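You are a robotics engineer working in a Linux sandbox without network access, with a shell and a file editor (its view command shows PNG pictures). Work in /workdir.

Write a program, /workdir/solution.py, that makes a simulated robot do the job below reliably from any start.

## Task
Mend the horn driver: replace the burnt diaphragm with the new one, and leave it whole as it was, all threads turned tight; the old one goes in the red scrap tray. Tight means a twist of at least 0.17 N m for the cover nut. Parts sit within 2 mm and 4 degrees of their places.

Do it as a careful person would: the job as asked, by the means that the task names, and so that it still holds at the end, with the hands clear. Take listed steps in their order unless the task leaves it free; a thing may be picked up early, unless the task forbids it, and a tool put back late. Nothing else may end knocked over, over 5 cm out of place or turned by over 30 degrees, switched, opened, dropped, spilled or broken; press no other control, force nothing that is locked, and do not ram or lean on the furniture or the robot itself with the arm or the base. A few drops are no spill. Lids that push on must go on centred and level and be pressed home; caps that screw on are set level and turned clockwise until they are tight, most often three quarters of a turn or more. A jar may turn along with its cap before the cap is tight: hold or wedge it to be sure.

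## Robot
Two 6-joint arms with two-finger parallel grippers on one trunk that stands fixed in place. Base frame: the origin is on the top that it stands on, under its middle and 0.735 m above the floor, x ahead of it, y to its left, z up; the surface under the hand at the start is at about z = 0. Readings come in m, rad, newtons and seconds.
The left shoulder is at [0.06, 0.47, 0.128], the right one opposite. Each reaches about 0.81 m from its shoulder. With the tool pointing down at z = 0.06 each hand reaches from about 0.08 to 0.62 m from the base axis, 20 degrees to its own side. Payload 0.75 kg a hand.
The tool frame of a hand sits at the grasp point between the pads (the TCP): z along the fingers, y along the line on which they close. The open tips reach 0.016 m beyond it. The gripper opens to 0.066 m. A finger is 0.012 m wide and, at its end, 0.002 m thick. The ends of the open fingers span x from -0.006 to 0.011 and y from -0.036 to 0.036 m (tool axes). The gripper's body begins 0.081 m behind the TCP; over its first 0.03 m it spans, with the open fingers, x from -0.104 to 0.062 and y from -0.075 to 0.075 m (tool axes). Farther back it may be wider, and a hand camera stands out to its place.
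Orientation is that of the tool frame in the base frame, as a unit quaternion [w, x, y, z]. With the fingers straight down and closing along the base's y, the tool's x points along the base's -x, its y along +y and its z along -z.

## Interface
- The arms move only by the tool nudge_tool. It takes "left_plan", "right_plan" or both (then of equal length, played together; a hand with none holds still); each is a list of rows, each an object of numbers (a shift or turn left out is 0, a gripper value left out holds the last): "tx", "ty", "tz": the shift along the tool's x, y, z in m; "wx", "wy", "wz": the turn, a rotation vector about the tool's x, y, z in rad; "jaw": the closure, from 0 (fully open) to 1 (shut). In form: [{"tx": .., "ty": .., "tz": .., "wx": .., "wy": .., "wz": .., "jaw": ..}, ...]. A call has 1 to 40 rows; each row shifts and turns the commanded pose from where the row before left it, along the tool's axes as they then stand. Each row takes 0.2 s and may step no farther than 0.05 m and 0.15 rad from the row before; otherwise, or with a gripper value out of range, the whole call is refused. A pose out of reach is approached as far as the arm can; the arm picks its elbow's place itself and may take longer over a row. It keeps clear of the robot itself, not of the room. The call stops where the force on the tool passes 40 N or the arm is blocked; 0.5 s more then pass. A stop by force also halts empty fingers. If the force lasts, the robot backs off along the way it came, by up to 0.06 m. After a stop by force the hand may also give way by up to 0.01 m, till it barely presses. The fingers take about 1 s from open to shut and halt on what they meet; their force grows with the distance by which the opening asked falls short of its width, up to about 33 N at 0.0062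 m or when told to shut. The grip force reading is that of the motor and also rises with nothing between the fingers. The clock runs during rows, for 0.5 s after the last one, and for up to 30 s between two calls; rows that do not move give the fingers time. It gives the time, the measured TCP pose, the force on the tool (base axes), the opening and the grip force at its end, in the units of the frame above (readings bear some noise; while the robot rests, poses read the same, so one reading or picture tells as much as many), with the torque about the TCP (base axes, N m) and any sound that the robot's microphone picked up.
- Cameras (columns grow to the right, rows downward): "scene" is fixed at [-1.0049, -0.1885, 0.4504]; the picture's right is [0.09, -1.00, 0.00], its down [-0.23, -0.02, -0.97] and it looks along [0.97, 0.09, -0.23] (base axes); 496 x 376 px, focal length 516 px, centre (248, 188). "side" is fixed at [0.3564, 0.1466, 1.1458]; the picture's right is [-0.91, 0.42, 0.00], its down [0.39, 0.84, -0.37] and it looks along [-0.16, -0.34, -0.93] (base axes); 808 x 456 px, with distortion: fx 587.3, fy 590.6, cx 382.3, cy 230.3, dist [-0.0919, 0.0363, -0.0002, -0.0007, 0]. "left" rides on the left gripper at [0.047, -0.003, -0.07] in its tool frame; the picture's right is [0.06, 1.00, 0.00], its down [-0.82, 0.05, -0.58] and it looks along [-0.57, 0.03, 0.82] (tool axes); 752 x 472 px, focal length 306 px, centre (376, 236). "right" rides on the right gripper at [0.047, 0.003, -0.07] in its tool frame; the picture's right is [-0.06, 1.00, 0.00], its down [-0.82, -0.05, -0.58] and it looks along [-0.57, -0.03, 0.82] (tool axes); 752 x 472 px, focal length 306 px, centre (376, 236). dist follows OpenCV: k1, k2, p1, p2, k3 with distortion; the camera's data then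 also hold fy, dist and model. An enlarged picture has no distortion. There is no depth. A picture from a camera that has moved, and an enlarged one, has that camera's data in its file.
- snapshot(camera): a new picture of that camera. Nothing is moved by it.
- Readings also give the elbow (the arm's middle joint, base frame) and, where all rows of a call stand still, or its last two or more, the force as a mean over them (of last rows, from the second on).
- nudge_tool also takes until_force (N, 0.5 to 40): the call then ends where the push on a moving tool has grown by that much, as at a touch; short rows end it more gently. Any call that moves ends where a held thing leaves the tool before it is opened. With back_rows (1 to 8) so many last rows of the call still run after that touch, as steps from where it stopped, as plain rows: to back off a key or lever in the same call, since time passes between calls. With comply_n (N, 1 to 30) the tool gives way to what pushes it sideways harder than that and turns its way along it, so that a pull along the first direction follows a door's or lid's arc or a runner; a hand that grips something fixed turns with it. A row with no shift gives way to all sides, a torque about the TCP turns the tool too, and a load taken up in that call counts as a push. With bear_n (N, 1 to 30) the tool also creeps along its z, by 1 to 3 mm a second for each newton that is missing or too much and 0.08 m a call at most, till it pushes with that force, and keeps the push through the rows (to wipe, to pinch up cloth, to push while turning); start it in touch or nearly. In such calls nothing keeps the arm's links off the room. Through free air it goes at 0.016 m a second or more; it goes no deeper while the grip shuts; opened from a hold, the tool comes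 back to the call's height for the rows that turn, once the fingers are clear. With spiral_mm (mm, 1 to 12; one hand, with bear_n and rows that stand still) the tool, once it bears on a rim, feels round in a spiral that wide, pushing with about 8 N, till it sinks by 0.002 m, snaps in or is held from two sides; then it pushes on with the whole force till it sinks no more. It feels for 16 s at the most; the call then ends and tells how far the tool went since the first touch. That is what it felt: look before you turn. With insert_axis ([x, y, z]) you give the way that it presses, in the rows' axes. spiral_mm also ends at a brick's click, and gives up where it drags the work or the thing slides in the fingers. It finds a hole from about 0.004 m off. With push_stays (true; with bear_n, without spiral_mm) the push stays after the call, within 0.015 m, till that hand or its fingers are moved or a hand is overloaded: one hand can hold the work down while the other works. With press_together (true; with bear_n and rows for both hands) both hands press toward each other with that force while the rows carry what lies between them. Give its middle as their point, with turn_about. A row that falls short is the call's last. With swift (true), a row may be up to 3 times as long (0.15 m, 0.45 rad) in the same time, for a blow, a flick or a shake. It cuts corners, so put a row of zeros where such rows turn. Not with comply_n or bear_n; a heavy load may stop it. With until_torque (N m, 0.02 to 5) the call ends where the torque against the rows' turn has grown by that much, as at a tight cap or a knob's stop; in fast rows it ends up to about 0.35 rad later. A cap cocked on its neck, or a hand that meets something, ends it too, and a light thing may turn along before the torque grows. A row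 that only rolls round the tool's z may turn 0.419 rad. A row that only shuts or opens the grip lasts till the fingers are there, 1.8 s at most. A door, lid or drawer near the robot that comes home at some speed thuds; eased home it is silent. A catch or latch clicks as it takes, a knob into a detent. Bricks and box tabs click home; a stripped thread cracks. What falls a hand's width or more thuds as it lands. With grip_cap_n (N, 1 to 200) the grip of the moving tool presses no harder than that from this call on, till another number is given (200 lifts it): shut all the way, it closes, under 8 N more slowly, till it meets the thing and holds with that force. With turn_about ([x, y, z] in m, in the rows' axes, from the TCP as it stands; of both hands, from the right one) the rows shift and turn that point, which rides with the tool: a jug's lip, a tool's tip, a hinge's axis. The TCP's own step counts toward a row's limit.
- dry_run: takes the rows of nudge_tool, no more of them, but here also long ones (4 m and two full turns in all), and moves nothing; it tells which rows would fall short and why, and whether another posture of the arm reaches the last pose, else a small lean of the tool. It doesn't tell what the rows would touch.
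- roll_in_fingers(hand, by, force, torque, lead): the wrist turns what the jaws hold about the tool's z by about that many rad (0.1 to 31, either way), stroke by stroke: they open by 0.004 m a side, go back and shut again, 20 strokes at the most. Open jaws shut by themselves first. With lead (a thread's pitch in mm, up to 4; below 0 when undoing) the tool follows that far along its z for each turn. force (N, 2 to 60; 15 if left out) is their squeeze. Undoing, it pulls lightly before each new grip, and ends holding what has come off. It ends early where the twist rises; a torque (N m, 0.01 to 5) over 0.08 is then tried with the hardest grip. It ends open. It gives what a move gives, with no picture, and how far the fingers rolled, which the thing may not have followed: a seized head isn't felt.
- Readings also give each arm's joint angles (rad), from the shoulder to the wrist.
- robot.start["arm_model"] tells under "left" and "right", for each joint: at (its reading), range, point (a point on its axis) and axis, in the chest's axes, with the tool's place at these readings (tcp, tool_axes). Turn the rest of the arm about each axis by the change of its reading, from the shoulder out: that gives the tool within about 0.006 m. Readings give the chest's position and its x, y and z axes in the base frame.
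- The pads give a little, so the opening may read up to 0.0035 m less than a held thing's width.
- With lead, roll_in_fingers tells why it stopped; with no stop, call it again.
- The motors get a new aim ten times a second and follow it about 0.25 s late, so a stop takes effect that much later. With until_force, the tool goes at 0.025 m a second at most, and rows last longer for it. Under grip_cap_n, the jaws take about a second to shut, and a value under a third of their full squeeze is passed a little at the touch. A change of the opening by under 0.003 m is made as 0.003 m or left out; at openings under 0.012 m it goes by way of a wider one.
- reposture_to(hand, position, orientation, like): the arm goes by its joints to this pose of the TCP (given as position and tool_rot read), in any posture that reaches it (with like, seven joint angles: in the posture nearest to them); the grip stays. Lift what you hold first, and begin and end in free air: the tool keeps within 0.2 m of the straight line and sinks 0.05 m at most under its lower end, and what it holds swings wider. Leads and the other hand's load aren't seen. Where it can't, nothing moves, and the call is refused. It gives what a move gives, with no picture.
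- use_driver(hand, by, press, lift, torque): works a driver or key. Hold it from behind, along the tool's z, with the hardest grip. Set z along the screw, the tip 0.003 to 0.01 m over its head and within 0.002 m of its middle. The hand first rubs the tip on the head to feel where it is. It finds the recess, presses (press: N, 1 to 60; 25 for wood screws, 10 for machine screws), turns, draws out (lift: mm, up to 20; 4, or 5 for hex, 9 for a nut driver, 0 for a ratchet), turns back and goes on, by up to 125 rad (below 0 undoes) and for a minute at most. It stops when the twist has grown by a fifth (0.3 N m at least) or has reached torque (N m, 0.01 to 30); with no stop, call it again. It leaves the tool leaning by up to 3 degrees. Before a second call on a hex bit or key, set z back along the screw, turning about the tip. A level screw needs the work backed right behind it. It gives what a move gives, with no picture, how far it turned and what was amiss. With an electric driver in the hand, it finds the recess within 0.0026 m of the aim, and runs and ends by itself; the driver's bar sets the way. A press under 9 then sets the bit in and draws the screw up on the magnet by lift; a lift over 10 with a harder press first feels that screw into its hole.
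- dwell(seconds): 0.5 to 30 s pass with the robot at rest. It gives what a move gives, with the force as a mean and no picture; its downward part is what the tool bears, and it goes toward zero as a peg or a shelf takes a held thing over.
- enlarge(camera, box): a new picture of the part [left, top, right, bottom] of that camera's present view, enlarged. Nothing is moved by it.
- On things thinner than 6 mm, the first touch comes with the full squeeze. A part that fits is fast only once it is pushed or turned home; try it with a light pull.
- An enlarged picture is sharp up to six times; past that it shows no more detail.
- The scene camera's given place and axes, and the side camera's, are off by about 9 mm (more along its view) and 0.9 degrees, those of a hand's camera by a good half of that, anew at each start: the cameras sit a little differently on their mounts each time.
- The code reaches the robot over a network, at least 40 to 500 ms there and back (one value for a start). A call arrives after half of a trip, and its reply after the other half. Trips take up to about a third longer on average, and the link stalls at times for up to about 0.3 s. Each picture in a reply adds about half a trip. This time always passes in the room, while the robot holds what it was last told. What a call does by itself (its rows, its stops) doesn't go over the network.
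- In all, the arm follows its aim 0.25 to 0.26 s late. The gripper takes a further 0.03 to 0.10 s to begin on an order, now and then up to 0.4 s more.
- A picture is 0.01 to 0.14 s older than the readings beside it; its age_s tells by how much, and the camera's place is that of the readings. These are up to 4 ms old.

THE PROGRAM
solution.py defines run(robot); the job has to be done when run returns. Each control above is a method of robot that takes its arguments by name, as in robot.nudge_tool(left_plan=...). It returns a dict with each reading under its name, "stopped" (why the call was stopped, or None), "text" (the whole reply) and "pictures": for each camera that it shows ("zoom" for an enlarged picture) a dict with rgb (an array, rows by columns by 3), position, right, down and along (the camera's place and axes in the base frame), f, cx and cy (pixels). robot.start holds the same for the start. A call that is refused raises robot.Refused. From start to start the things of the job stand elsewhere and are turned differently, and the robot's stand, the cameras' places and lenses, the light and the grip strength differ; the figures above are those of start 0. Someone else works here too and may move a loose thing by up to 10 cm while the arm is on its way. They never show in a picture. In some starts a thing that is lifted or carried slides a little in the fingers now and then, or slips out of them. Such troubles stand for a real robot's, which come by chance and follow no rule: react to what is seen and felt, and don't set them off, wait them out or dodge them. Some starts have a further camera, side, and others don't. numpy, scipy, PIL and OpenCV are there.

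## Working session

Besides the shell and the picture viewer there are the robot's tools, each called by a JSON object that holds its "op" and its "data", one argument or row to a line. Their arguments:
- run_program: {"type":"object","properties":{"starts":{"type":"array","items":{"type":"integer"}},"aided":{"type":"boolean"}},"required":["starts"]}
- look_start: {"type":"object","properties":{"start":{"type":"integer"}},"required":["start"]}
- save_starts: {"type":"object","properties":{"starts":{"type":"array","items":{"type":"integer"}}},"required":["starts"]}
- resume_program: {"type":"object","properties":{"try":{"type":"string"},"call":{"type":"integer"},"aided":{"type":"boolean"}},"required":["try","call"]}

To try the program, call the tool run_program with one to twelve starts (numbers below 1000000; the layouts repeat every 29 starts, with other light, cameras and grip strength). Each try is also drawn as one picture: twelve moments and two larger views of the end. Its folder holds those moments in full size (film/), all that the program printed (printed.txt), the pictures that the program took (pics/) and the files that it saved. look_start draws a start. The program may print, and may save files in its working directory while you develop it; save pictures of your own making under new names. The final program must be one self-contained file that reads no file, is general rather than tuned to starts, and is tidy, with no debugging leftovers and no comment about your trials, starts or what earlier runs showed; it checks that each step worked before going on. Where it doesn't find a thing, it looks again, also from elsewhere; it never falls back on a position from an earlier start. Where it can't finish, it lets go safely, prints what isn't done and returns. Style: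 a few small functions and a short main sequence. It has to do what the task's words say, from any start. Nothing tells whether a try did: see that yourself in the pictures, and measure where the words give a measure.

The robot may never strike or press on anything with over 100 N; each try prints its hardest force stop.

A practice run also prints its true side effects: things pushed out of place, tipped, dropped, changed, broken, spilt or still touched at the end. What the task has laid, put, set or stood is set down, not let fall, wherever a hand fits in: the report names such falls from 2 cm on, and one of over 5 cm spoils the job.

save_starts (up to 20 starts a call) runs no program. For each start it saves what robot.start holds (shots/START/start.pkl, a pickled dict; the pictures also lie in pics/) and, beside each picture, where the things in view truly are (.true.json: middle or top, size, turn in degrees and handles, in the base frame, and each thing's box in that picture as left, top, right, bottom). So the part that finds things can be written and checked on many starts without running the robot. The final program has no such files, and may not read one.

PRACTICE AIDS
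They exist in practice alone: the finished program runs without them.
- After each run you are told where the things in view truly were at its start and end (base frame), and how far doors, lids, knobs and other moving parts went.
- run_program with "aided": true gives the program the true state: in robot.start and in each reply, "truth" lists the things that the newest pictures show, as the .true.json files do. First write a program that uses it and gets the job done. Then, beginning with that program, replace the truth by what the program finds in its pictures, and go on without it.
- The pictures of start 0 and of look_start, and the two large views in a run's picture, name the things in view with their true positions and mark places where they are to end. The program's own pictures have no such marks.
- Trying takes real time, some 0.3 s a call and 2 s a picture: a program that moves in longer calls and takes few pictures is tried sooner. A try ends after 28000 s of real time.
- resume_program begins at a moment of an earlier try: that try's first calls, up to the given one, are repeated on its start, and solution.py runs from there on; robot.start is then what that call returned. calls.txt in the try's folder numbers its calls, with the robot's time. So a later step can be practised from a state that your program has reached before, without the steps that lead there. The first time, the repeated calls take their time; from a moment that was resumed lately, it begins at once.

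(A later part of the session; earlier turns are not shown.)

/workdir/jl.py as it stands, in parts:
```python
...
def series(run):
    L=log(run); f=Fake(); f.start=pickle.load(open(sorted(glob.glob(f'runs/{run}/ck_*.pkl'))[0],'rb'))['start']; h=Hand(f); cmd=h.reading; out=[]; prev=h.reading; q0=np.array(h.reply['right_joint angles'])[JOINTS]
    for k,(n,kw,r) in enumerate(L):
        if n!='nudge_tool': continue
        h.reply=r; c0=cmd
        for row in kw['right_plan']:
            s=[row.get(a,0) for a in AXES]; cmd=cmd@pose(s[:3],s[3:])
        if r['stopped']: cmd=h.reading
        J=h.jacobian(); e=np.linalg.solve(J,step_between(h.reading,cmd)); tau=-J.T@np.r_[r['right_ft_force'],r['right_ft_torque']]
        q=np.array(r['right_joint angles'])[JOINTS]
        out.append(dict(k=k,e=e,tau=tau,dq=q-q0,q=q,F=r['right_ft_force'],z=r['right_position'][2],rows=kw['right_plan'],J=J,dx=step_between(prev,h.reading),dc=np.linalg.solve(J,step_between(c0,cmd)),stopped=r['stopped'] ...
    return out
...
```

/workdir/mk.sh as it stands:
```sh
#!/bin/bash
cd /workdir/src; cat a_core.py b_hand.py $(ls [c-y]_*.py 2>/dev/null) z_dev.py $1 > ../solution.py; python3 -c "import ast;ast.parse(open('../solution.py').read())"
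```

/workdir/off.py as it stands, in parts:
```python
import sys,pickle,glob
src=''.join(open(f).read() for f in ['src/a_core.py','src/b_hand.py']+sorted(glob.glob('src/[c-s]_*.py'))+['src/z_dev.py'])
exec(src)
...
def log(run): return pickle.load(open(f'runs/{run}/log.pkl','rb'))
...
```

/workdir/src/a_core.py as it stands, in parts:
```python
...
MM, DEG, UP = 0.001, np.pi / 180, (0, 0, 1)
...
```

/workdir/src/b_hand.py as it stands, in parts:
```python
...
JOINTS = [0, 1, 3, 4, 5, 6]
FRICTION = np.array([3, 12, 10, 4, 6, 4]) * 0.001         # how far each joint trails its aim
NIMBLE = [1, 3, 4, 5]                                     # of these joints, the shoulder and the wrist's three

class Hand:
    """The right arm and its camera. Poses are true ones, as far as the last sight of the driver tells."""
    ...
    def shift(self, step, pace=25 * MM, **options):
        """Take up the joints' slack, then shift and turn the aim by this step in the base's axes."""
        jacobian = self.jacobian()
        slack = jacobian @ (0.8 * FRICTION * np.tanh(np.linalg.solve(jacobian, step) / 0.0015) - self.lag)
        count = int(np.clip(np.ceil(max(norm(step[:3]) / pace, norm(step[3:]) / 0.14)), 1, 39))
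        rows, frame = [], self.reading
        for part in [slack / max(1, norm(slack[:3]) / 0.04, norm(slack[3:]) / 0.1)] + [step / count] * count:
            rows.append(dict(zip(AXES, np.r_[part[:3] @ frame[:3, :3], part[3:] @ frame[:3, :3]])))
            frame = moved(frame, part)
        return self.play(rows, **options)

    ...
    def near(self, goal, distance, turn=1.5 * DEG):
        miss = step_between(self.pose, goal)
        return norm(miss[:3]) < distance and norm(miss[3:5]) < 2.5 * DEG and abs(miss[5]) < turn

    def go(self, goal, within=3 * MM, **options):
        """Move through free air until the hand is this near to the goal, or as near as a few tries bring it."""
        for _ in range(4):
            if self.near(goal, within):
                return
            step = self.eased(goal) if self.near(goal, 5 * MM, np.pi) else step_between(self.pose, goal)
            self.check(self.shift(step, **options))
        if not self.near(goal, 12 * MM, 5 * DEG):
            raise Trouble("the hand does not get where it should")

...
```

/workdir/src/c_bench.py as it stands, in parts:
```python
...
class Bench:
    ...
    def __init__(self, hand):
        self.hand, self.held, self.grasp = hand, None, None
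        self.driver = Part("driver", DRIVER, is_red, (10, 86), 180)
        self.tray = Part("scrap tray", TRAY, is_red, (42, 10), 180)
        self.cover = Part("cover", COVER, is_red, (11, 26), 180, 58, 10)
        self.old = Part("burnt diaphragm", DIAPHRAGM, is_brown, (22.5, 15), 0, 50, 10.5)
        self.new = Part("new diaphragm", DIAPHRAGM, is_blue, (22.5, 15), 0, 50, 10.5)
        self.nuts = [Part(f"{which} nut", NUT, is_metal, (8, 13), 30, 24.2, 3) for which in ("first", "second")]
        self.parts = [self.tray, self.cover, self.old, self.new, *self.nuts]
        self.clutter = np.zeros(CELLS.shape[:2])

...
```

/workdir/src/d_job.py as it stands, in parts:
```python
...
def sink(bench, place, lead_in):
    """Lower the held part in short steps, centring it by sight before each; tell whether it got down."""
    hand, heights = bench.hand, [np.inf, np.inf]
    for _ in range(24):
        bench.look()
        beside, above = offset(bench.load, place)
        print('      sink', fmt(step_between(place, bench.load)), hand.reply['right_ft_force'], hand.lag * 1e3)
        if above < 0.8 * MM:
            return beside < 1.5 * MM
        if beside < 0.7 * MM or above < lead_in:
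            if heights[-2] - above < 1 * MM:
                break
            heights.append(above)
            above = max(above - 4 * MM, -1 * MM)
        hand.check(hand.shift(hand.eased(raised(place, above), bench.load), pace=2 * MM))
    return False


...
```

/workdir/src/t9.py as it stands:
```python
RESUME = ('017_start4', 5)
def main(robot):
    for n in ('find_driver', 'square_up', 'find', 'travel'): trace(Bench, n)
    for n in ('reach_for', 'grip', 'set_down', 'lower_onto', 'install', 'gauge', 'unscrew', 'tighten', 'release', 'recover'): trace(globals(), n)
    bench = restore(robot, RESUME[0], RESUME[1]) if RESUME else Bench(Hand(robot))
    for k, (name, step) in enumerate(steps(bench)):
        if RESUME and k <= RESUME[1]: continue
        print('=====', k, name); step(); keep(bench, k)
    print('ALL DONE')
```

```bash
cd /workdir && cat > /tmp/st.py <<'E'
exec(open('jl.py').read())
S=series('018_start4')
for s in S:
    if 22<=s['k']<=60 or s['k']>=80: print(s['k']+252,len(s['rows']),'z',round(s['z']*1e3,1),'F',s['F'],'e',(s['e']*1e3).round(1),'dc',(s['dc']*1e3).round(1),'dq',s['dq']*1e3)
E
python3 /tmp/st.py | cut -c1-220
```

```text
274 2 z 111.9 F [-1.4, -4.8, -1.1] e [ -715.1 -1157.5  1060.1   -67.7    33.8 -1488.1] dc [  3.3  -1.   -5.8 -15.4  18.    2.8] dq [ 0.  3.  2.  0. 19.  0.]
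276 4 z 97.7 F [1.6, 8.2, -0.9] e [ -752.7 -1186.   1065.     12.6    34.6 -1540.7] dc [-27.4 -20.   52.7  55.7 -81.  -32. ] dq [  0.  -8.  61.   1. -96.   5.]
277 4 z 105.0 F [1.8, 7.9, -0.9] e [ -773.6 -1173.5  1018.3    54.5    73.2 -1585.1] dc [ -7.1 -18.4   1.5  16.8  -3.9 -20.3] dq [ -4. -27.  14.   0. -17.  -4.]
279 2 z 104.6 F [1.7, 6.0, -0.8] e [ -775.6 -1167.4  1011.7    51.9    95.7 -1585.4] dc [ 1.   4.  -1.3 -1.2  9.8  0.4] dq [ 0. -1.  2.  9. -2. -3.]
281 2 z 104.8 F [0.6, 4.4, -1.2] e [ -775.1 -1164.5  1011.     43.6    86.5 -1578.3] dc [-0.6  1.9  0.3 -7.9 -2.   4.4] dq [ 0.  0.  0. -5.  5. -2.]
283 4 z 102.7 F [-1.3, -3.5, -0.4] e [ -768.5 -1151.4  1017.2    39.7    85.4 -1567. ] dc [  6.6  16.1   3.6  -1.1 -10.6   9.8] dq [-1.  5.  0.  7. -5.  0.]
285 2 z 102.6 F [-0.2, 0.5, -1.7] e [ -769.9 -1158.7  1011.8    25.8    87.6 -1566.7] dc [-4.6 -9.  -2.7 -2.6  7.8 -5.2] dq [-2.  0.  0.  0.  7. -2.]
287 2 z 102.5 F [0.7, 4.7, -1.5] e [ -773.7 -1156.3  1007.8    44.5    90.3 -1579.9] dc [-1.8  2.8 -4.3  9.1 -2.4 -7.6] dq [-2.  0.  0.  0. -8. -3.]
289 2 z 102.6 F [0.3, 1.3, -1.9] e [ -774.4 -1155.   1006.1    38.8    96.2 -1578.5] dc [ 0.   0.3 -0.4 -3.7 10.4  1. ] dq [0. 0. 0. 0. 6. 0.]
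291 2 z 102.7 F [-0.4, -2.7, -2.3] e [ -772.  -1156.7  1008.4    39.3    86.3 -1575.1] dc [-0.2  0.1 -0.6  7.8 -3.8 -1.8] dq [0. 0. 0. 0. 2. 0.]
293 2 z 102.9 F [-0.4, 5.1, -1.0] e [ -774.5 -1153.4  1004.6    48.7   105.3 -1581.6] dc [-1.   0.6 -1.3  3.4  0.9 -3.7] dq [ 0.  0. -2.  9. -8. -3.]
295 2 z 102.9 F [0.7, 2.3, -1.8] e [ -774.6 -1148.6   997.6    30.3   108.7 -1570.9] dc [ -0.4   0.2  -0.  -10.4   2.9   5.8] dq [-2.  0.  2.  0.  6. -4.]
297 4 z 100.8 F [-0.4, -1.5, 0.3] e [ -771.2 -1137.6  1005.4    40.6   102.5 -1570.4] dc [  5.7  16.9   3.5  -2.1 -11.8   7.3] dq [  0.   3.   2.   0. -12.   0.]
299 2 z 100.9 F [-0.3, -0.3, -1.1] e [ -775.2 -1146.7  1001.9    33.2   104.2 -1579.2] dc [ -4.7  -9.4  -3.3   3.4  12.5 -11.9] dq [-1.  0.  0.  0.  9.  0.]
301 4 z 97.0 F [-1.0, -3.1, 0.9] e [ -764.9 -1138.8  1014.3    22.5    90.7 -1563.5] dc [  7.   16.6   4.1  -7.6 -14.5   9.7] dq [ 0.  9.  0.  0. -5.  0.]
303 4 z 94.5 F [0.1, -0.9, 1.4] e [ -761.3 -1138.   1026.1    18.1    82.4 -1559.2] dc [ 2.1  7.5  3.2 -3.2 -7.   4.1] dq [ 0.  7.  0.  1. -5.  2.]
305 4 z 90.3 F [0.3, -0.4, 1.3] e [ -754.8 -1140.7  1035.     -4.1    75.6 -1547.3] dc [  2.7   6.1   1.8 -10.1   1.2   3.7] dq [ 0.  9.  1. -1.  3.  0.]
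307 4 z 88.3 F [-1.3, -1.8, 2.5] e [ -752.4 -1138.5  1045.4    -0.1    63.9 -1543.4] dc [  2.1   8.    3.4   0.9 -13.7  -1.7] dq [ 0.  5.  0.  1. -9. -7.]
309 4 z 84.4 F [-1.3, -4.4, -0.3] e [ -742.9 -1142.7  1060.2   -28.3    49.5 -1518.1] dc [ 2.7  6.1  2.1 -9.1 -1.5 11.2] dq [ 0. 11.  0.  0.  6.  0.]
311 3 z 84.0 F [-0.8, -1.6, 2.9] e [ -743.4 -1139.1  1060.2   -15.6    50.8 -1524.1] dc [ 1.1  5.6 -1.6  2.1 -1.6  5.7] dq [ 0.  0. -1.  0. -7.  7.]
332 36 z 307.1 F [-1.0, -8.3, -5.9] e [ -648.8 -1444.8  1600.2    37.5  -176.1 -1410.6] dc [ -121.    871.1 -1311.3    23.1   372.8 -1541.6] dq [-468.  253. -333.  -17.   66. 4377.]
333 2 z 306.8 F [-0.9, -8.6, -6.0] e [ -611.3 -1550.7  1825.1   -37.5  -324.6 -1408.3] dc [ 21.4  16.9 -25.3 -61.5  24.6 -11.4] dq [  2.  41. -60. -26.  67.  -4.]
334 15 z 115.0 F [0.3, 0.3, 1.5] e [ -612.8 -1343.5  1413.5   -18.4  -112.4 -1392.8] dc [   7.3  159.7  442.     5.8 -609.3   27.1] dq [  -3.  -74.  765.    7. -709.   21.]
335 2 z 108.3 F [-0.5, -6.4, -1.3] e [ -591.5 -1355.1  1444.8   -39.3  -149.7 -1366. ] dc [12.3 10.6 -2.8 -9.1 -9.3 13.6] dq [ 0. 19. -5. -7.  2.  4.]
337 5 z 96.4 F [1.7, 7.1, -0.8] e [ -612.6 -1386.4  1471.1    -1.8  -164.3 -1406.1] dc [-15.  -21.7  51.6  24.8 -58.7 -50.8] dq [  5.   0.  40.  -2. -63. -14.]
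339 2 z 95.7 F [0.3, 0.4, 0.1] e [ -607.5 -1374.7  1460.9   -11.1  -161.3 -1384.4] dc [  4.4  12.   -7.7 -13.7   7.8  63.8] dq [ 2.  0.  3. -7.  2. 47.]
341 4 z 94.3 F [0.3, 0.7, 1.9] e [ -604.7 -1361.7  1468.7    -0.1  -163.3 -1384.2] dc [  5.5  14.1   8.   -3.1 -17.4   9.5] dq [  0.   2.   2.   0. -16.   0.]
343 2 z 92.0 F [-0.6, 3.3, -0.3] e [ -608.7 -1370.6  1459.9   -11.1  -158.3 -1388.3] dc [-3.7 -9.2 -0.1 -0.7  9.  -2.6] dq [0. 0. 7. 0. 5. 5.]
345 2 z 91.7 F [-0.1, 0.1, 0.0] e [ -608.1 -1370.8  1465.4    -1.4  -166.1 -1396.5] dc [  0.1  -0.9   7.4   6.  -14.9  -9.3] dq [ 0.  0.  2.  0. -9. -1.]
347 4 z 88.6 F [-0.6, -1.6, 8.7] e [ -604.2 -1358.7  1472.6   -11.5  -175.9 -1387.3] dc [  4.7  15.8   7.1 -12.2 -12.2  10.5] dq [ 0.  4.  5. -2. -8.  0.]
349 3 z 88.4 F [-0.9, -5.2, 3.8] e [ -604.9 -1363.1  1482.1    -5.7  -185.5 -1374.6] dc [ -11.8   15.9  -25.    27.1   33.4 1025.6] dq [   0.    3.   -4.   -3.    1. 1035.]
350 1 z 88.4 F [-0.5, -3.3, -1.5] e [ -604.1 -1363.1  1482.2    -8.6  -185.6 -1375.7] dc [ 0. -0. -0.  0.  0. -0.] dq [0. 0. 0. 0. 2. 3.]
352 9 z 87.1 F [-0.3, 1.7, 0.6] e [ -608.8 -1376.3  1480.5   -11.2  -189.7 -1391.7] dc [   11.    -31.4    31.9   -38.7   -40.9 -1051.6] dq [    1.     0.     6.    -7.    -2. -1058.]
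353 2 z 87.1 F [0.6, 4.5, -0.5] e [ -605.6 -1386.   1483.9    -3.6  -193.2 -1383.8] dc [ 0.2 -8.   0.3  8.3 -4.6  2.8] dq [ 2.  0.  0.  0. -3. -1.]
354 2 z 85.9 F [0.4, 4.6, -0.5] e [ -606.9 -1385.5  1479.     -7.6  -186.6 -1382.4] dc [ 0.1 -1.3  2.3 -4.6  1.7  3.4] dq [ 0.  0.  3.  0. -2.  0.]
355 2 z 85.8 F [1.0, 5.0, -0.1] e [ -606.9 -1390.3  1485.     -0.1  -195.7 -1384.7] dc [ -1.7  -3.3   3.8   7.7 -11.8  -1.9] dq [ 0.  0.  0.  0. -5.  1.]
356 36 z 85.4 F [0.3, 0.0, -0.2] e [ -611.9 -1388.1  1476.     13.2  -191.1 -1406. ] dc [-0.   0.8  1.1 -0.  -1.9  0.1] dq [  2.  -5.   9.  -7. -11.  18.]
358 2 z 85.5 F [-0.4, 2.7, -1.7] e [ -611.1 -1395.5  1482.6     5.7  -195.9 -1400.4] dc [ -0.8  -8.9   8.4  -2.4  -7.5 -13.7] dq [  0.   0.   0.   0.   2. -14.]
359 2 z 85.6 F [0.3, 6.2, -1.1] e [ -612.3 -1398.5  1483.5    10.   -196.7 -1396.6] dc [-1.  -2.4 -0.7  2.6  0.9  4.5] dq [ 0.  0.  0.  0. -2.  0.]
360 2 z 85.3 F [1.0, 6.6, -0.5] e [ -614.8 -1399.   1475.8    12.9  -188.  -1397. ] dc [-0.8 -2.2 -1.4  1.2  2.8  4.2] dq [ 0. -2.  3.  0. -3.  0.]
361 2 z 86.0 F [0.5, 5.0, -2.5] e [ -614.6 -1404.6  1481.8    22.8  -202.8 -1398.2] dc [-1.1 -3.1  2.9  3.  -5.9  0.5] dq [ 2. -2.  0. -9.  0.  5.]
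```

```bash
cd /workdir && python3 - <<'E'
s=open('jl.py').read()
s=s.replace("h=Hand(f); cmd=h.reading;","h=Hand(f); h.reply=L[0][2]; cmd=h.reading;")
open('jl.py','w').write(s)
E
cat > /tmp/st.py <<'E'
exec(open('jl.py').read())
S=series('018_start4')
for s in S:
    if 22<=s['k']<=60 or s['k']>=84: print(s['k']+252,len(s['rows']),'z',round(s['z']*1e3,1),'e',(s['e']*1e3).round(1),'dc',(s['dc']*1e3).round(1),'dq',s['dq']*1e3,'tau',s['tau'][:5])
L=log('018_start4')
for k in range(104,110): print(k+252,L[k][0],L[k][2]['right_position'],L[k][2]['right_tool_rot'],[{a:round(b*1e3,1) for a,b in r.items()} for r in L[k][1].get('right_plan',[])][:2])
E
python3 /tmp/st.py | cut -c1-240
```

```text
274 2 z 111.9 e [ 0.7 16.3 11.3  3.3 -0.2 -1.5] dc [  1.8   1.8 -10.3  -2.5  27.   -2.5] dq [ 0.  3.  2.  0. 19.  0.] tau [-0.1  -0.39 -1.63 -0.11 -0.85]
276 4 z 97.7 e [ -2.7 -11.1  25.5   6.6 -13.7   1.2] dc [  -3.8  -36.7   77.9    3.3 -112.7    9.6] dq [  0.  -8.  61.   1. -96.   5.] tau [-0.13 -0.2   2.24  0.05  1.58]
277 4 z 105.0 e [ 0.5 -3.9 16.8  1.9 -4.3 -2.1] dc [  1.3 -20.3   5.   -2.9  -9.8  -5.7] dq [ -4. -27.  14.   0. -17.  -4.] tau [-0.02 -0.29  2.09  0.04  1.5 ]
279 2 z 104.6 e [ 0.5  0.2 14.   1.7  3.8 -1.7] dc [-0.9  3.9 -1.4  8.6  7.1 -4.2] dq [ 0. -1.  2.  9. -2. -3.] tau [ 0.14 -0.19  1.66  0.17  1.23]
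281 2 z 104.8 e [-0.1  1.2 15.8  1.6  1.2  1.7] dc [-0.9  0.8  1.4 -5.5  3.   3. ] dq [ 0.  0.  0. -5.  5. -2.] tau [-0.17 -0.25  1.14 -0.09  1.01]
283 4 z 102.7 e [ 0.3 15.5 15.   1.2 -4.3  5.3] dc [ -0.2  18.8   0.1   5.8 -12.    1.1] dq [-1.  5.  0.  7. -5.  0.] tau [-0.2  -0.12 -1.11 -0.11 -0.61]
285 2 z 102.6 e [ 2.6  3.3 16.3 -5.  -2.   6.3] dc [ -0.7 -11.4   0.4  -4.5  10.2  -0.9] dq [-2.  0.  0.  0.  7. -2.] tau [-0.1  -0.51 -0.18 -0.07  0.25]
287 2 z 102.5 e [-0.2  3.2 15.9  0.3 -2.5 -1.1] dc [-3.   0.5 -0.8  3.7 -8.5 -6.9] dq [-2.  0.  0.  0. -8. -3.] tau [-0.18 -0.6   0.91 -0.04  0.83]
289 2 z 102.6 e [-0.1  3.5 15.5  6.4  1.1 -2.9] dc [-0.1  0.1 -0.5  5.3 10.1 -1.8] dq [0. 0. 0. 0. 6. 0.] tau [-0.04 -0.59  0.02  0.03  0.41]
291 2 z 102.7 e [ 0.7  3.9 15.3  6.1 -8.9 -0.8] dc [-0.2 -0.  -0.   2.2 -8.1  0.1] dq [0. 0. 0. 0. 2. 0.] tau [ 0.06 -0.85 -1.33  0.05 -0.4 ]
293 2 z 102.9 e [-0.1  4.2 15.2  2.  -1.8 -1.8] dc [-1.1 -0.4  0.2  2.6 -1.9 -3.5] dq [ 0.  0. -2.  9. -8. -3.] tau [-0.62 -0.42  1.08 -0.22  0.84]
295 2 z 102.9 e [ 0.7  4.4 14.8 -2.3  1.2  4.9] dc [-0.2 -0.3  0.3 -5.2  9.1  4.1] dq [-2.  0.  2.  0.  6. -4.] tau [ 0.04 -0.53  0.36  0.05  0.61]
297 4 z 100.8 e [ 0.3 18.2 15.4  1.3 -1.6  4.4] dc [ -1.1  18.7   1.3   4.9 -12.6  -1.5] dq [  0.   3.   2.   0. -12.   0.] tau [-0.02  0.12 -0.35 -0.03 -0.26]
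299 2 z 100.9 e [-0.5  6.3 16.   4.1 -2.7 -5.1] dc [ -0.8 -11.8  -0.1   2.8   9.7  -7.7] dq [-1.  0.  0.  0.  9.  0.] tau [-0.11 -0.33 -0.29  0.    0.05]
301 4 z 97.0 e [ 0.1 17.7 13.8  2.9 -4.7 -2.4] dc [  0.2  19.7  -0.2  -0.9 -10.2   0.6] dq [ 0.  9.  0.  0. -5.  0.] tau [-0.09  0.16 -0.86 -0.09 -0.75]
303 4 z 94.5 e [-0.6 19.4 16.6  3.  -6.5 -4. ] dc [-0.4  8.   2.4  0.4 -5.9  0.5] dq [ 0.  7.  0.  1. -5.  2.] tau [ 0.15  0.53  0.12  0.04 -0.18]
305 4 z 90.3 e [ 0.1 18.  13.8  2.6 -1.4 -5.8] dc [ 0.3  7.3 -0.3 -0.2  6.1 -2.2] dq [ 0.  9.  1. -1.  3.  0.] tau [ 0.2   0.47  0.21  0.06 -0.11]
307 4 z 88.3 e [-0.8 21.8 16.5 -0.1 -7.7 -3.1] dc [ -0.5   8.7   2.7  -0.9 -13.6  -3.7] dq [ 0.  5.  0.  1. -9. -7.] tau [-0.3   0.7  -0.19 -0.16 -0.64]
309 4 z 84.4 e [ 1.  18.8 17.7 -2.2 -9.2  4.5] dc [ 0.5  7.4  0.  -1.7  3.3  6.3] dq [ 0. 11.  0.  0.  6.  0.] tau [-0.06 -0.17 -1.39 -0.05 -0.76]
311 3 z 84.0 e [ 0.6 23.  16.7 -0.6 -8.   2.8] dc [-1.1  5.4 -1.2  2.9 -3.9  3.4] dq [ 0.  0. -1.  0. -7.  7.] tau [-0.17  0.87  0.01  0.   -0.58]
337 5 z 96.4 e [  3.7  -6.3  30.6  -0.5 -16.8  -8.3] dc [  2.3 -29.   62.9  -1.1 -71.1 -25.6] dq [  5.   0.  40.  -2. -63. -14.] tau [ 0.35 -0.26  1.79  0.13  1.3 ]
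339 2 z 95.7 e [ 3.2  7.3 17.3  2.7 -4.3  3.1] dc [  0.1  13.4 -10.2  -4.9  14.9  56.6] dq [ 2.  0.  3. -7.  2. 47.] tau [0.09 0.21 0.31 0.04 0.23]
341 4 z 94.3 e [ 3.8 23.  18.3  4.2 -1.9  3.8] dc [  0.8  16.9   4.    0.8 -15.7   3.7] dq [  0.   2.   2.   0. -16.   0.] tau [ 0.12  0.68  0.58  0.02 -0.03]
343 2 z 92.0 e [ 2.7 11.1 13.9  5.3  0.6 -1.1] dc [  0.2 -10.9   2.1  -0.5   9.2   1.2] dq [0. 0. 7. 0. 5. 5.] tau [-0.48  0.11  1.01 -0.15  0.77]
345 2 z 91.7 e [ 4.2 12.8 16.7  4.1 -5.9 -5.1] dc [  1.1  -0.2   6.7  -1.5 -16.6  -6. ] dq [ 0.  0.  2.  0. -9. -1.] tau [-0.04 -0.02 -0.   -0.08 -0.01]
347 4 z 88.6 e [ 5.2 25.6 17.1  1.1 -5.6 -1.8] dc [-0.2 17.4  4.3 -1.1 -6.3  1.9] dq [ 0.  4.  5. -2. -8.  0.] tau [-0.15  3.31  1.54 -0.03 -0.73]
349 3 z 88.4 e [ 3.7 22.1 21.5  5.7 -9.1  9.9] dc [  18.3    3.8   -4.3  -41.6    7.  1078. ] dq [   0.    3.   -4.   -3.    1. 1035.] tau [-0.09  1.56 -0.41 -0.16 -0.93]
350 1 z 88.4 e [ 3.7 22.1 21.6  5.8 -9.3  7.1] dc [ 0. -0. -0.  0.  0. -0.] dq [0. 0. 0. 0. 2. 3.] tau [-0.02 -0.67 -1.33 -0.07 -0.56]
352 9 z 87.1 e [ 1.3  7.6 21.7  6.  -5.  -8.8] dc [  -15.8   -20.6    12.8    26.8    -9.2 -1100.9] dq [    1.     0.     6.    -7.    -2. -1058.] tau [-0.24  0.4   0.75 -0.11  0.41]
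353 2 z 87.1 e [ 3.1  2.6 18.2  4.8 -6.4  0.4] dc [ 2.7 -5.9 -2.1 -3.6 -5.9  9. ] dq [ 2.  0.  0.  0. -3. -1.] tau [ 0.01 -0.18  1.1  -0.01  0.75]
354 2 z 85.9 e [ 3.6  2.3 14.3  3.4  0.7  2.6] dc [ 0.9 -0.9  1.4 -1.4  4.6  2.9] dq [ 0.  0.  3.  0. -2.  0.] tau [-0.16  0.02  1.32  0.01  0.97]
355 2 z 85.8 e [ 4.1 -1.5 19.   0.5 -7.4  4.2] dc [  0.4  -3.8   5.2  -3.1 -14.4   3.7] dq [ 0.  0.  0.  0. -5.  1.] tau [0.12 0.07 1.43 0.02 0.92]
356 36 z 85.4 e [  1.1   2.8  13.2   7.   -0.7 -13.5] dc [-0.1  0.7  1.3 -0.1 -2.   0.1] dq [  2.  -5.   9.  -7. -11.  18.] tau [ 0.12 -0.02  0.02 -0.01  0.07]
358 2 z 85.5 e [ 3.9 -4.1 19.   0.7 -2.9 -6.7] dc [ 2.8 -7.4  6.2 -6.3 -2.7 -9.4] dq [  0.   0.   0.   0.   2. -14.] tau [-0.31 -0.45  0.51 -0.2   0.7 ]
359 2 z 85.6 e [ 3.9 -7.2 19.8  0.5 -3.8 -0.1] dc [ 0.1 -2.8  0.2 -0.3 -0.5  6.6] dq [ 0.  0.  0.  0. -2.  0.] tau [-0.21 -0.31  1.5  -0.11  1.14]
360 2 z 85.3 e [ 3.3 -8.2 15.6  0.5  2.1  2.6] dc [ 0.  -2.6 -0.7 -0.1  2.1  5.5] dq [ 0. -2.  3.  0. -3.  0.] tau [0.02 0.04 1.89 0.04 1.31]
361 2 z 86.0 e [ 3.1 -9.8 18.5  6.3 -4.   0.8] dc [ 0.7 -3.3  3.4 -2.7 -6.4  4.1] dq [ 2. -2.  0. -9.  0.  5.] tau [-0.09 -0.74  0.97 -0.05  1.13]
356 nudge_tool [0.1195, -0.0472, 0.0854] [0.033, 0.135, 0.99, -0.011] [{'jaw': 1000.0}, {'wz': 349.1, 'tz': 0.1}]Traceback (most recent call last):
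  File "/tmp/st.py", line 6, in <module>
    for k in range(104,110): print(k+252,L[k][0],L[k][2]['right_position'],L[k][2]['right_tool_rot'],[{a:round(b*1e3,1) for a,b in r.items()} for r in L[k][1].get('right_plan',[])][:2])
                                                 ~~~~~~~^^^^^^^^^^^^^^^^^^
KeyError: 'right_position'
```

```bash
cd /workdir && cat > /tmp/band.py <<'E'
exec(open('jl.py').read())
runs=['015_start0','015_start7','016_start0','016_start26','017_start4','018_start4']
SS=[series(r) for r in runs]
def ev(j,upd,slack):
    errs=[]
    for S in SS:
        c=0
        for s in S:
            e=s['e'][j]*1e3; dq=s['dq'][j]*1e3
            if s['stopped']: c=0; continue
            touching=abs(s['F'][2])>9 or any('jaw' in r for r in s['rows']) or abs(e)>100
            if not touching and 2.5<abs(dq)<25 and np.abs(s['dq'][:5]).max()<0.06: errs.append((e-c-slack*np.sign(dq))*np.sign(dq))
            if abs(s['F'][2])<=9: c=upd(c,e,dq)
    errs=np.array(errs).clip(-12,12); return np.sqrt(np.mean(errs**2)),errs.mean(),len(errs)
for j in range(6):
    F=FRICTION[j]*1e3
    now=ev(j,lambda c,e,dq:np.clip(c,e-F,e+F),0.8*F)
    a=min((ev(j,lambda c,e,dq:np.clip(c,e-f,e+f),sl),f,sl) for f in range(2,18) for sl in np.arange(0,14,1.))
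    b=min((ev(j,lambda c,e,dq:c+al*(e-c-sl*np.sign(dq)) if abs(dq)>1.5 else c,sl),al,sl) for al in (.1,.2,.3,.5,.7,1) for sl in np.arange(0,14,1.))
    print(j,'now',np.round(now,1),'clip',np.round(a[0],1),a[1:],'avg',np.round(b[0],1),b[1:])
E
python3 /tmp/band.py
```

```text
0 now [ 3.3 -1.3 96. ] clip [ 3.1  0.1 96. ] (3, np.float64(1.0)) avg [ 3.4 -0.5 96. ] (0.5, np.float64(2.0))
1 now [  6.    0.5 153. ] clip [  5.8   0.1 153. ] (11, np.float64(10.0)) avg [  5.7   0.2 153. ] (0.7, np.float64(10.0))
2 now [  6.1  -1.9 157. ] clip [  5.8  -0.  157. ] (10, np.float64(6.0)) avg [  4.9  -0.3 157. ] (0.2, np.float64(7.0))
3 now [  4.2  -2.2 130. ] clip [  3.6  -0.  130. ] (4, np.float64(1.0)) avg [  4.1   0.1 130. ] (0.5, np.float64(1.0))
4 now [  5.   -2.5 166. ] clip [  4.2   0.1 166. ] (5, np.float64(2.0)) avg [  3.8  -0.1 166. ] (0.3, np.float64(2.0))
5 now [  5.2  -2.6 175. ] clip [  4.5  -0.4 175. ] (8, np.float64(2.0)) avg [  4.6   0.2 175. ] (0.3, np.float64(1.0))
```

```bash
cd /workdir && python3 - <<'E'
def sub(f,a,b):
    s=open(f).read(); assert s.count(a)==1,(f,a,s.count(a)); open(f,'w').write(s.replace(a,b))
H='src/b_hand.py'; B='src/c_bench.py'; J='src/d_job.py'; Z='src/z_dev.py'
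sub(H,'''FRICTION = np.array([3, 12, 10, 4, 6, 4]) * 0.001         # how far each joint trails its aim
''','''SLACK = np.array([1, 11, 6, 1, 2, 2]) * 0.001             # how far each joint trails its aim as a rule
FRICTION = np.array([3, 12, 10, 4, 5, 6]) * 0.001         # and how far at most
''')
sub(H,"(0.8 * FRICTION * np.tanh","(SLACK * np.tanh")
sub(H,"return norm(miss[:3]) < distance and","return norm(miss[:3] * (1, 1, 0.7)) < distance and")
sub(H,"        if not self.near(goal, 12 * MM, 5 * DEG):\n","        if norm((goal - self.pose)[:3, 3]) > 15 * MM:\n")
sub(B,"30, 24.2, 3)","30, 24.2, 4)")
sub(J,"if beside < 0.7 * MM or above < lead_in:","if beside < 0.7 * MM or not lead_in < above < lead_in + 6 * MM:")
E
./mk.sh t9.py
```

```text
(no output)
```

{"op": "resume_program", "data": {
  "try": "017_start4",
  "call": 252,
  "aided": true
}}

```text
start 4: the program ran to its end; ended at 1101 s after 334 calls; force stops 0; side effects: none; picture: runs/019_start4/film.png
truly, at the start (base frame, m): new diaphragm middle [0.02, -0.187, 0.011], turned -57.0 degrees; back cover middle [0.145, -0.074, 0.073], turned -45.0 degrees; cover nut middle [0.114, -0.043, 0.072], turned -45.0 degrees; cover nut middle [0.176, -0.105, 0.072], turned -45.0 degrees; red scrap tray top [0.293, -0.237, 0.004], turned -45.0 degrees; red scrap tray middle [0.293, -0.237, 0.015], turned -45.0 degrees; leaflet middle [0.29, 0.098, 0.133], turned -52.0 degrees
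truly, at the end (base frame, m): back cover middle [0.145, -0.075, 0.073], turned -45.0 degrees; cover nut middle [0.114, -0.043, 0.072], turned 158.0 degrees; cover nut middle [0.176, -0.105, 0.072], turned 166.0 degrees; burnt diaphragm middle [0.292, -0.236, 0.015], turned -135.0 degrees; red scrap tray top [0.294, -0.236, 0.004], turned -45.0 degrees; red scrap tray middle [0.294, -0.236, 0.015], turned -45.0 degrees; leaflet middle [0.29, 0.098, 0.133], turned -52.0 degrees
===== 8 tighten the second nut
ALL DONE
```

```bash
cd /workdir; grep -v "check_grasp\|sees NUT\|sees COVER" runs/019_start4/trace.txt | cut -c1-175 | sed 's/ err .*//' | head -150; cat runs/019_start4/printed.txt | tail -20
```

```text
===== 6 put the cover on
256 travel  t 627.2 [  94.58 -285.56   68.82] yaw -45 F [0.0, 0.3, 2.6] gap 0.0654
262 reach_for cover t 631.9 [  93.78 -285.26   27.52] yaw -45 F [-0.1, -0.2, -2.7] gap 0.0654
263 grip cover t 633.7 [  93.48 -284.46   28.72] yaw -45 F [0.1, 0.1, -0.4] gap 0.057
269 travel  t 641.8 [149.88 -75.26 113.82] yaw -45 F [-0.5, -3.1, -0.2] gap 0.0567
      sink [ 0.96  1.25 22.69] mm [ 2.4  -0.58 -0.05] deg [0.6, 5.9, -2.5] [ 0.74 -5.71 -2.6   2.94  0.26  0.69]
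      sink [ 0.9   0.99 21.79] mm [ 2.41 -0.24  0.02] deg [-0.3, -0.8, 0.8] [ 3.   12.   -1.39 -4.    5.    3.66]
      sink [ 0.58  0.45 17.84] mm [ 1.84  0.37 -0.05] deg [-0.2, -1.4, 0.5] [ 3.    9.93  1.22 -2.72  3.86  5.59]
      sink [ 0.77  0.34 17.75] mm [ 1.75  0.39 -0.07] deg [0.5, 1.3, -0.8] [ 0.29 -0.1  -0.71  3.15  5.   -3.08]
      sink [ 0.76  0.33 17.75] mm [ 1.79  0.77 -0.07] deg [-0.7, -0.4, -0.9] [ 3.   -1.64  2.15 -2.92  0.66  2.06]
      sink [ 0.76  0.27 17.7 ] mm [ 1.78  0.83 -0.08] deg [-0.1, 0.8, -0.8] [ 1.03  0.51 -0.79  2.03  4.58 -2.36]
      sink [-0.21  0.25 17.5 ] mm [1.76 1.09 0.08] deg [0.1, 0.6, -0.4] [ 0.6   1.87 -3.09 -2.05  5.    1.07]
      sink [-0.38 -0.38 11.82] mm [ 1.04  1.54 -0.08] deg [-0.9, -3.7, -0.7] [ 0.6   6.93  0.45 -2.8  -3.51  1.8 ]
      sink [-0.29  0.06  7.32] mm [ 0.71  1.8  -0.16] deg [-0.7, -2.7, 0.9] [ 0.01 10.07  0.62 -1.22 -2.64 -0.4 ]
      sink [-0.24 -0.32  2.76] mm [ 0.29  1.83 -0.12] deg [0.0, -3.5, 0.9] [-0.31  8.49  0.33 -2.67 -4.72 -5.94]
      sink [ 0.09 -0.29  0.34] mm [-0.3   0.93  0.3 ] deg [-1.7, -4.5, 5.2] [ 1.29 12.   -0.31 -2.06 -3.74 -1.95]
293 lower_onto  t 659.1 [150.04 -76.45  87.56] yaw -49 F [-1.7, -4.5, 5.2] gap 0.0567
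294 release  t 660.8 [149.94 -76.35  87.56] yaw -49 F [0.1, -1.5, -0.7] gap 0.066
296 install  t 662.6 [150.11 -77.18 109.38] yaw -49 F [0.3, 1.7, -3.2] gap 0.066
CHECKPOINT 6 296
===== 7 tighten the first nut
301 travel  t 680.5 [ -63.59 -122.78   57.68] yaw -96 F [1.8, -5.0, 0.1] gap 0.036
307 reach_for first nut t 684.9 [ -64.09 -122.98   18.68] yaw -96 F [2.5, -1.4, -2.6] gap 0.036
308 grip first nut t 686.5 [ -63.99 -122.58   19.88] yaw -96 F [1.3, -4.2, -0.7] gap 0.0237
317 travel  t 706.8 [116.81 -45.98 107.98] yaw -15 F [-0.1, 4.2, -2.9] gap 0.0222
      sink [0.92 1.39 9.1 ] mm [ 0.7   0.37 -3.06] deg [1.1, 7.9, -0.9] [  3.   -10.18   7.52  -4.     0.34   6.  ]
      sink [-0.44  0.3   8.47] mm [0.08 0.57 0.01] deg [-0.6, -2.4, 0.4] [-0.08 12.    0.38 -1.1   3.5  -2.2 ]
      sink [0.16 0.25 5.03] mm [-0.34  0.55  0.14] deg [-1.0, -3.1, 0.2] [ 1.52 12.    0.6  -3.83 -2.53  5.84]
      sink [ 0.13 -0.11  0.83] mm [-0.79  0.59  0.22] deg [-0.2, -3.7, 0.7] [-0.55 11.47 -1.46  2.43 -0.17  2.42]
      sink [-0.02 -0.12  0.09] mm [-0.74 -0.1  -0.01] deg [-0.6, -6.0, 1.0] [ 0.84 12.   -0.53  0.83 -2.18  0.54]
328 lower_onto  t 714.6 [114.99 -44.59  93.22] yaw -22 F [-0.6, -6.0, 1.0] gap 0.0222
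330 release  t 717.8 [117.09 -42.79  92.82] yaw -82 F [-0.6, -1.9, -0.2] gap 0.033
331 gauge first nut -> 5.72 t 717.8 [117.61 -42.52  92.96] yaw -82 F [-0.6, -1.9, -0.2] gap 0.033
335 gauge first nut -> 5.25 t 732.2 [117.91 -45.9   92.48] yaw -15 F [1.7, 3.5, 0.4] gap 0.0336
337 gauge first nut -> 4.5 t 743.0 [117.43 -45.38  92.16] yaw -15 F [-0.3, 2.7, 0.3] gap 0.0327
339 gauge first nut -> 3.92 t 753.7 [117.78 -45.37  90.89] yaw -15 F [0.9, 3.7, 1.2] gap 0.0327
341 gauge first nut -> 3.36 t 764.7 [118.   -45.82  90.65] yaw -15 F [-0.6, -1.2, -0.6] gap 0.0336
343 gauge first nut -> 2.67 t 775.9 [117.88 -45.5   89.78] yaw -15 F [-0.2, 0.6, -0.3] gap 0.0333
345 gauge first nut -> 1.91 t 786.9 [118.07 -45.09  89.32] yaw -15 F [-0.4, 0.6, 1.9] gap 0.0333
347 gauge first nut -> 1.42 t 798.2 [117.91 -45.88  88.68] yaw -15 F [-0.6, -1.2, -0.4] gap 0.0333
349 gauge first nut -> 0.71 t 809.4 [118.01 -44.81  87.64] yaw -15 F [1.5, 2.1, 0.7] gap 0.0336
351 gauge first nut -> 0.63 t 812.4 [117.99 -45.11  87.17] yaw -14 F [-0.8, -2.1, 0.2] gap 0.0327
felt 0.03 [ 0.    0.    0.    0.06  0.01  0.    0.04 -0.01  0.01  0.03]
371 gauge first nut -> 0.18 t 828.2 [117.85 -46.43  85.9 ] yaw -74 F [-0.1, -1.6, -2.2] gap 0.0333
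felt 0.002 [ 0.    0.    0.05  0.04  0.11  0.06  0.04  0.02 -0.    0.06  0.06]
391 gauge first nut -> 0.15 t 845.9 [118.05 -45.63  85.11] yaw -75 F [-0.2, -1.2, -0.7] gap 0.0333
felt 0.008 [ 0.    0.    0.    0.02 -0.01  0.02  0.07  0.06  0.    0.01  0.03]
412 gauge first nut -> 0.01 t 865.1 [117.96 -45.78  85.79] yaw -75 F [0.0, -1.9, -0.1] gap 0.0336
felt 0.01 [ 0.    0.   -0.03  0.05  0.04  0.07  0.11  0.12  0.15  0.21  0.23  0.26  0.3 ]
432 gauge first nut -> -0.03 t 881.9 [118.19 -46.54  86.1 ] yaw -65 F [0.4, -2.1, -1.2] gap 0.0327
433 tighten first nut t 884.1 [116.89 -47.04 123.1 ] yaw -65 F [0.0, 1.4, -2.1] gap 0.0327
CHECKPOINT 7 433
===== 8 tighten the second nut
436 travel  t 889.4 [ 168.99 -214.74   59.  ] yaw -53 F [0.7, 0.8, 2.6] gap 0.0357
444 reach_for second nut t 896.1 [ 168.09 -213.84   22.6 ] yaw -54 F [2.3, 4.0, -2.8] gap 0.0357
445 grip second nut t 897.5 [ 167.79 -214.04   22.6 ] yaw -54 F [2.2, 4.7, -0.4] gap 0.0222
451 travel  t 909.3 [ 182.19 -106.94  113.  ] yaw 166 F [0.4, 1.0, 0.6] gap 0.0222
      sink [0.48 1.44 8.72] mm [ 1.03 -0.85  0.05] deg [2.0, 5.8, -0.2] [ -3.   -12.    10.     4.    -5.    -4.44]
      sink [-1.35 -0.61  3.24] mm [-0.2  -0.15 -0.11] deg [-1.9, -4.2, -0.5] [-0.73  9.03 -2.   -4.   -0.13 -3.79]
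      sink [-0.37  0.64  3.23] mm [ 0.06 -0.38  0.08] deg [1.9, 3.2, -1.1] [ 1.1  -0.01 -0.49 -4.    2.07  3.41]
      sink [-0.46  0.2   3.34] mm [-0.   -0.35  0.1 ] deg [-1.3, -1.7, -2.4] [-1.19  0.62  0.2  -1.17  2.12  0.23]
      sink [-0.11 -0.09 -0.07] mm [-0.2  -0.02 -0.01] deg [-2.3, -7.5, 1.9] [ 1.63 12.   -0.57 -4.   -3.24  4.45]
462 lower_onto  t 916.7 [ 182.19 -107.9    93.01] yaw 164 F [-2.3, -7.5, 1.9] gap 0.0222
464 release  t 919.6 [ 181.39 -108.5    92.81] yaw 104 F [0.1, -0.1, -0.6] gap 0.033
465 gauge second nut -> 5.75 t 919.6 [ 181.3  -108.61   92.87] yaw 105 F [0.1, -0.1, -0.6] gap 0.033
471 gauge second nut -> 5.15 t 936.1 [ 180.07 -106.41   92.11] yaw 165 F [-0.9, -3.8, 0.1] gap 0.0336
474 gauge second nut -> 4.53 t 947.8 [ 181.41 -107.46   90.5 ] yaw 165 F [-1.2, -1.5, 0.8] gap 0.0327
476 gauge second nut -> 3.86 t 958.8 [ 181.81 -106.46   89.52] yaw 165 F [0.6, 0.9, 1.6] gap 0.0327
478 gauge second nut -> 3.17 t 969.5 [ 181.25 -107.14   88.22] yaw 166 F [-0.2, -1.5, -0.4] gap 0.0336
480 gauge second nut -> 2.41 t 980.9 [ 181.63 -106.98   86.95] yaw 165 F [-0.4, -1.2, -0.4] gap 0.0333
484 gauge second nut -> 1.78 t 994.0 [ 181.73 -107.27   89.41] yaw 165 F [0.8, 1.9, -0.9] gap 0.0333
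486 gauge second nut -> 1.24 t 1005.2 [ 181.16 -106.7    89.61] yaw 165 F [0.5, 0.5, -1.3] gap 0.0336
490 gauge second nut -> 0.53 t 1018.4 [ 180.82 -107.28   84.7 ] yaw 165 F [-0.1, 0.9, 1.1] gap 0.0327
felt -0.01 [0.   0.   0.02 0.06 0.04 0.02 0.05 0.05 0.08 0.02 0.07]
509 gauge second nut -> 0.18 t 1033.3 [ 181.01 -108.67   88.19] yaw 104 F [0.7, -1.3, -2.7] gap 0.0333
felt 0.03 [ 0.    0.   -0.06 -0.02 -0.01 -0.01 -0.03  0.04 -0.03  0.  ]
527 gauge second nut -> 0.04 t 1049.0 [ 180.95 -108.19   85.96] yaw 106 F [-0.3, -1.4, 0.4] gap 0.0333
felt 0.032 [ 0.    0.    0.01 -0.03  0.02  0.02  0.01 -0.    0.03 -0.05]
547 gauge second nut -> -0.06 t 1066.3 [ 180.69 -108.19   86.76] yaw 106 F [0.0, -1.2, -0.1] gap 0.0336
felt 0.025 [ 0.    0.    0.03 -0.01 -0.01  0.01 -0.01  0.02 -0.    0.08]
564 gauge second nut -> -0.15 t 1080.8 [ 181.07 -107.39   86.33] yaw 106 F [-0.1, 1.6, -0.5] gap 0.0327
felt 0.015 [0.   0.   0.06 0.17 0.14 0.16 0.2  0.16 0.22 0.26 0.28]
585 gauge second nut -> -0.2 t 1097.8 [ 180.87 -107.68   86.55] yaw 134 F [0.4, 1.1, -1.3] gap 0.0327
586 tighten second nut t 1100.9 [ 181.37 -106.58  124.55] yaw 134 F [-0.1, 0.5, -3.2] gap 0.0327
CHECKPOINT 8 586
ALL DONE
===== 8 tighten the second nut
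ALL DONE
```

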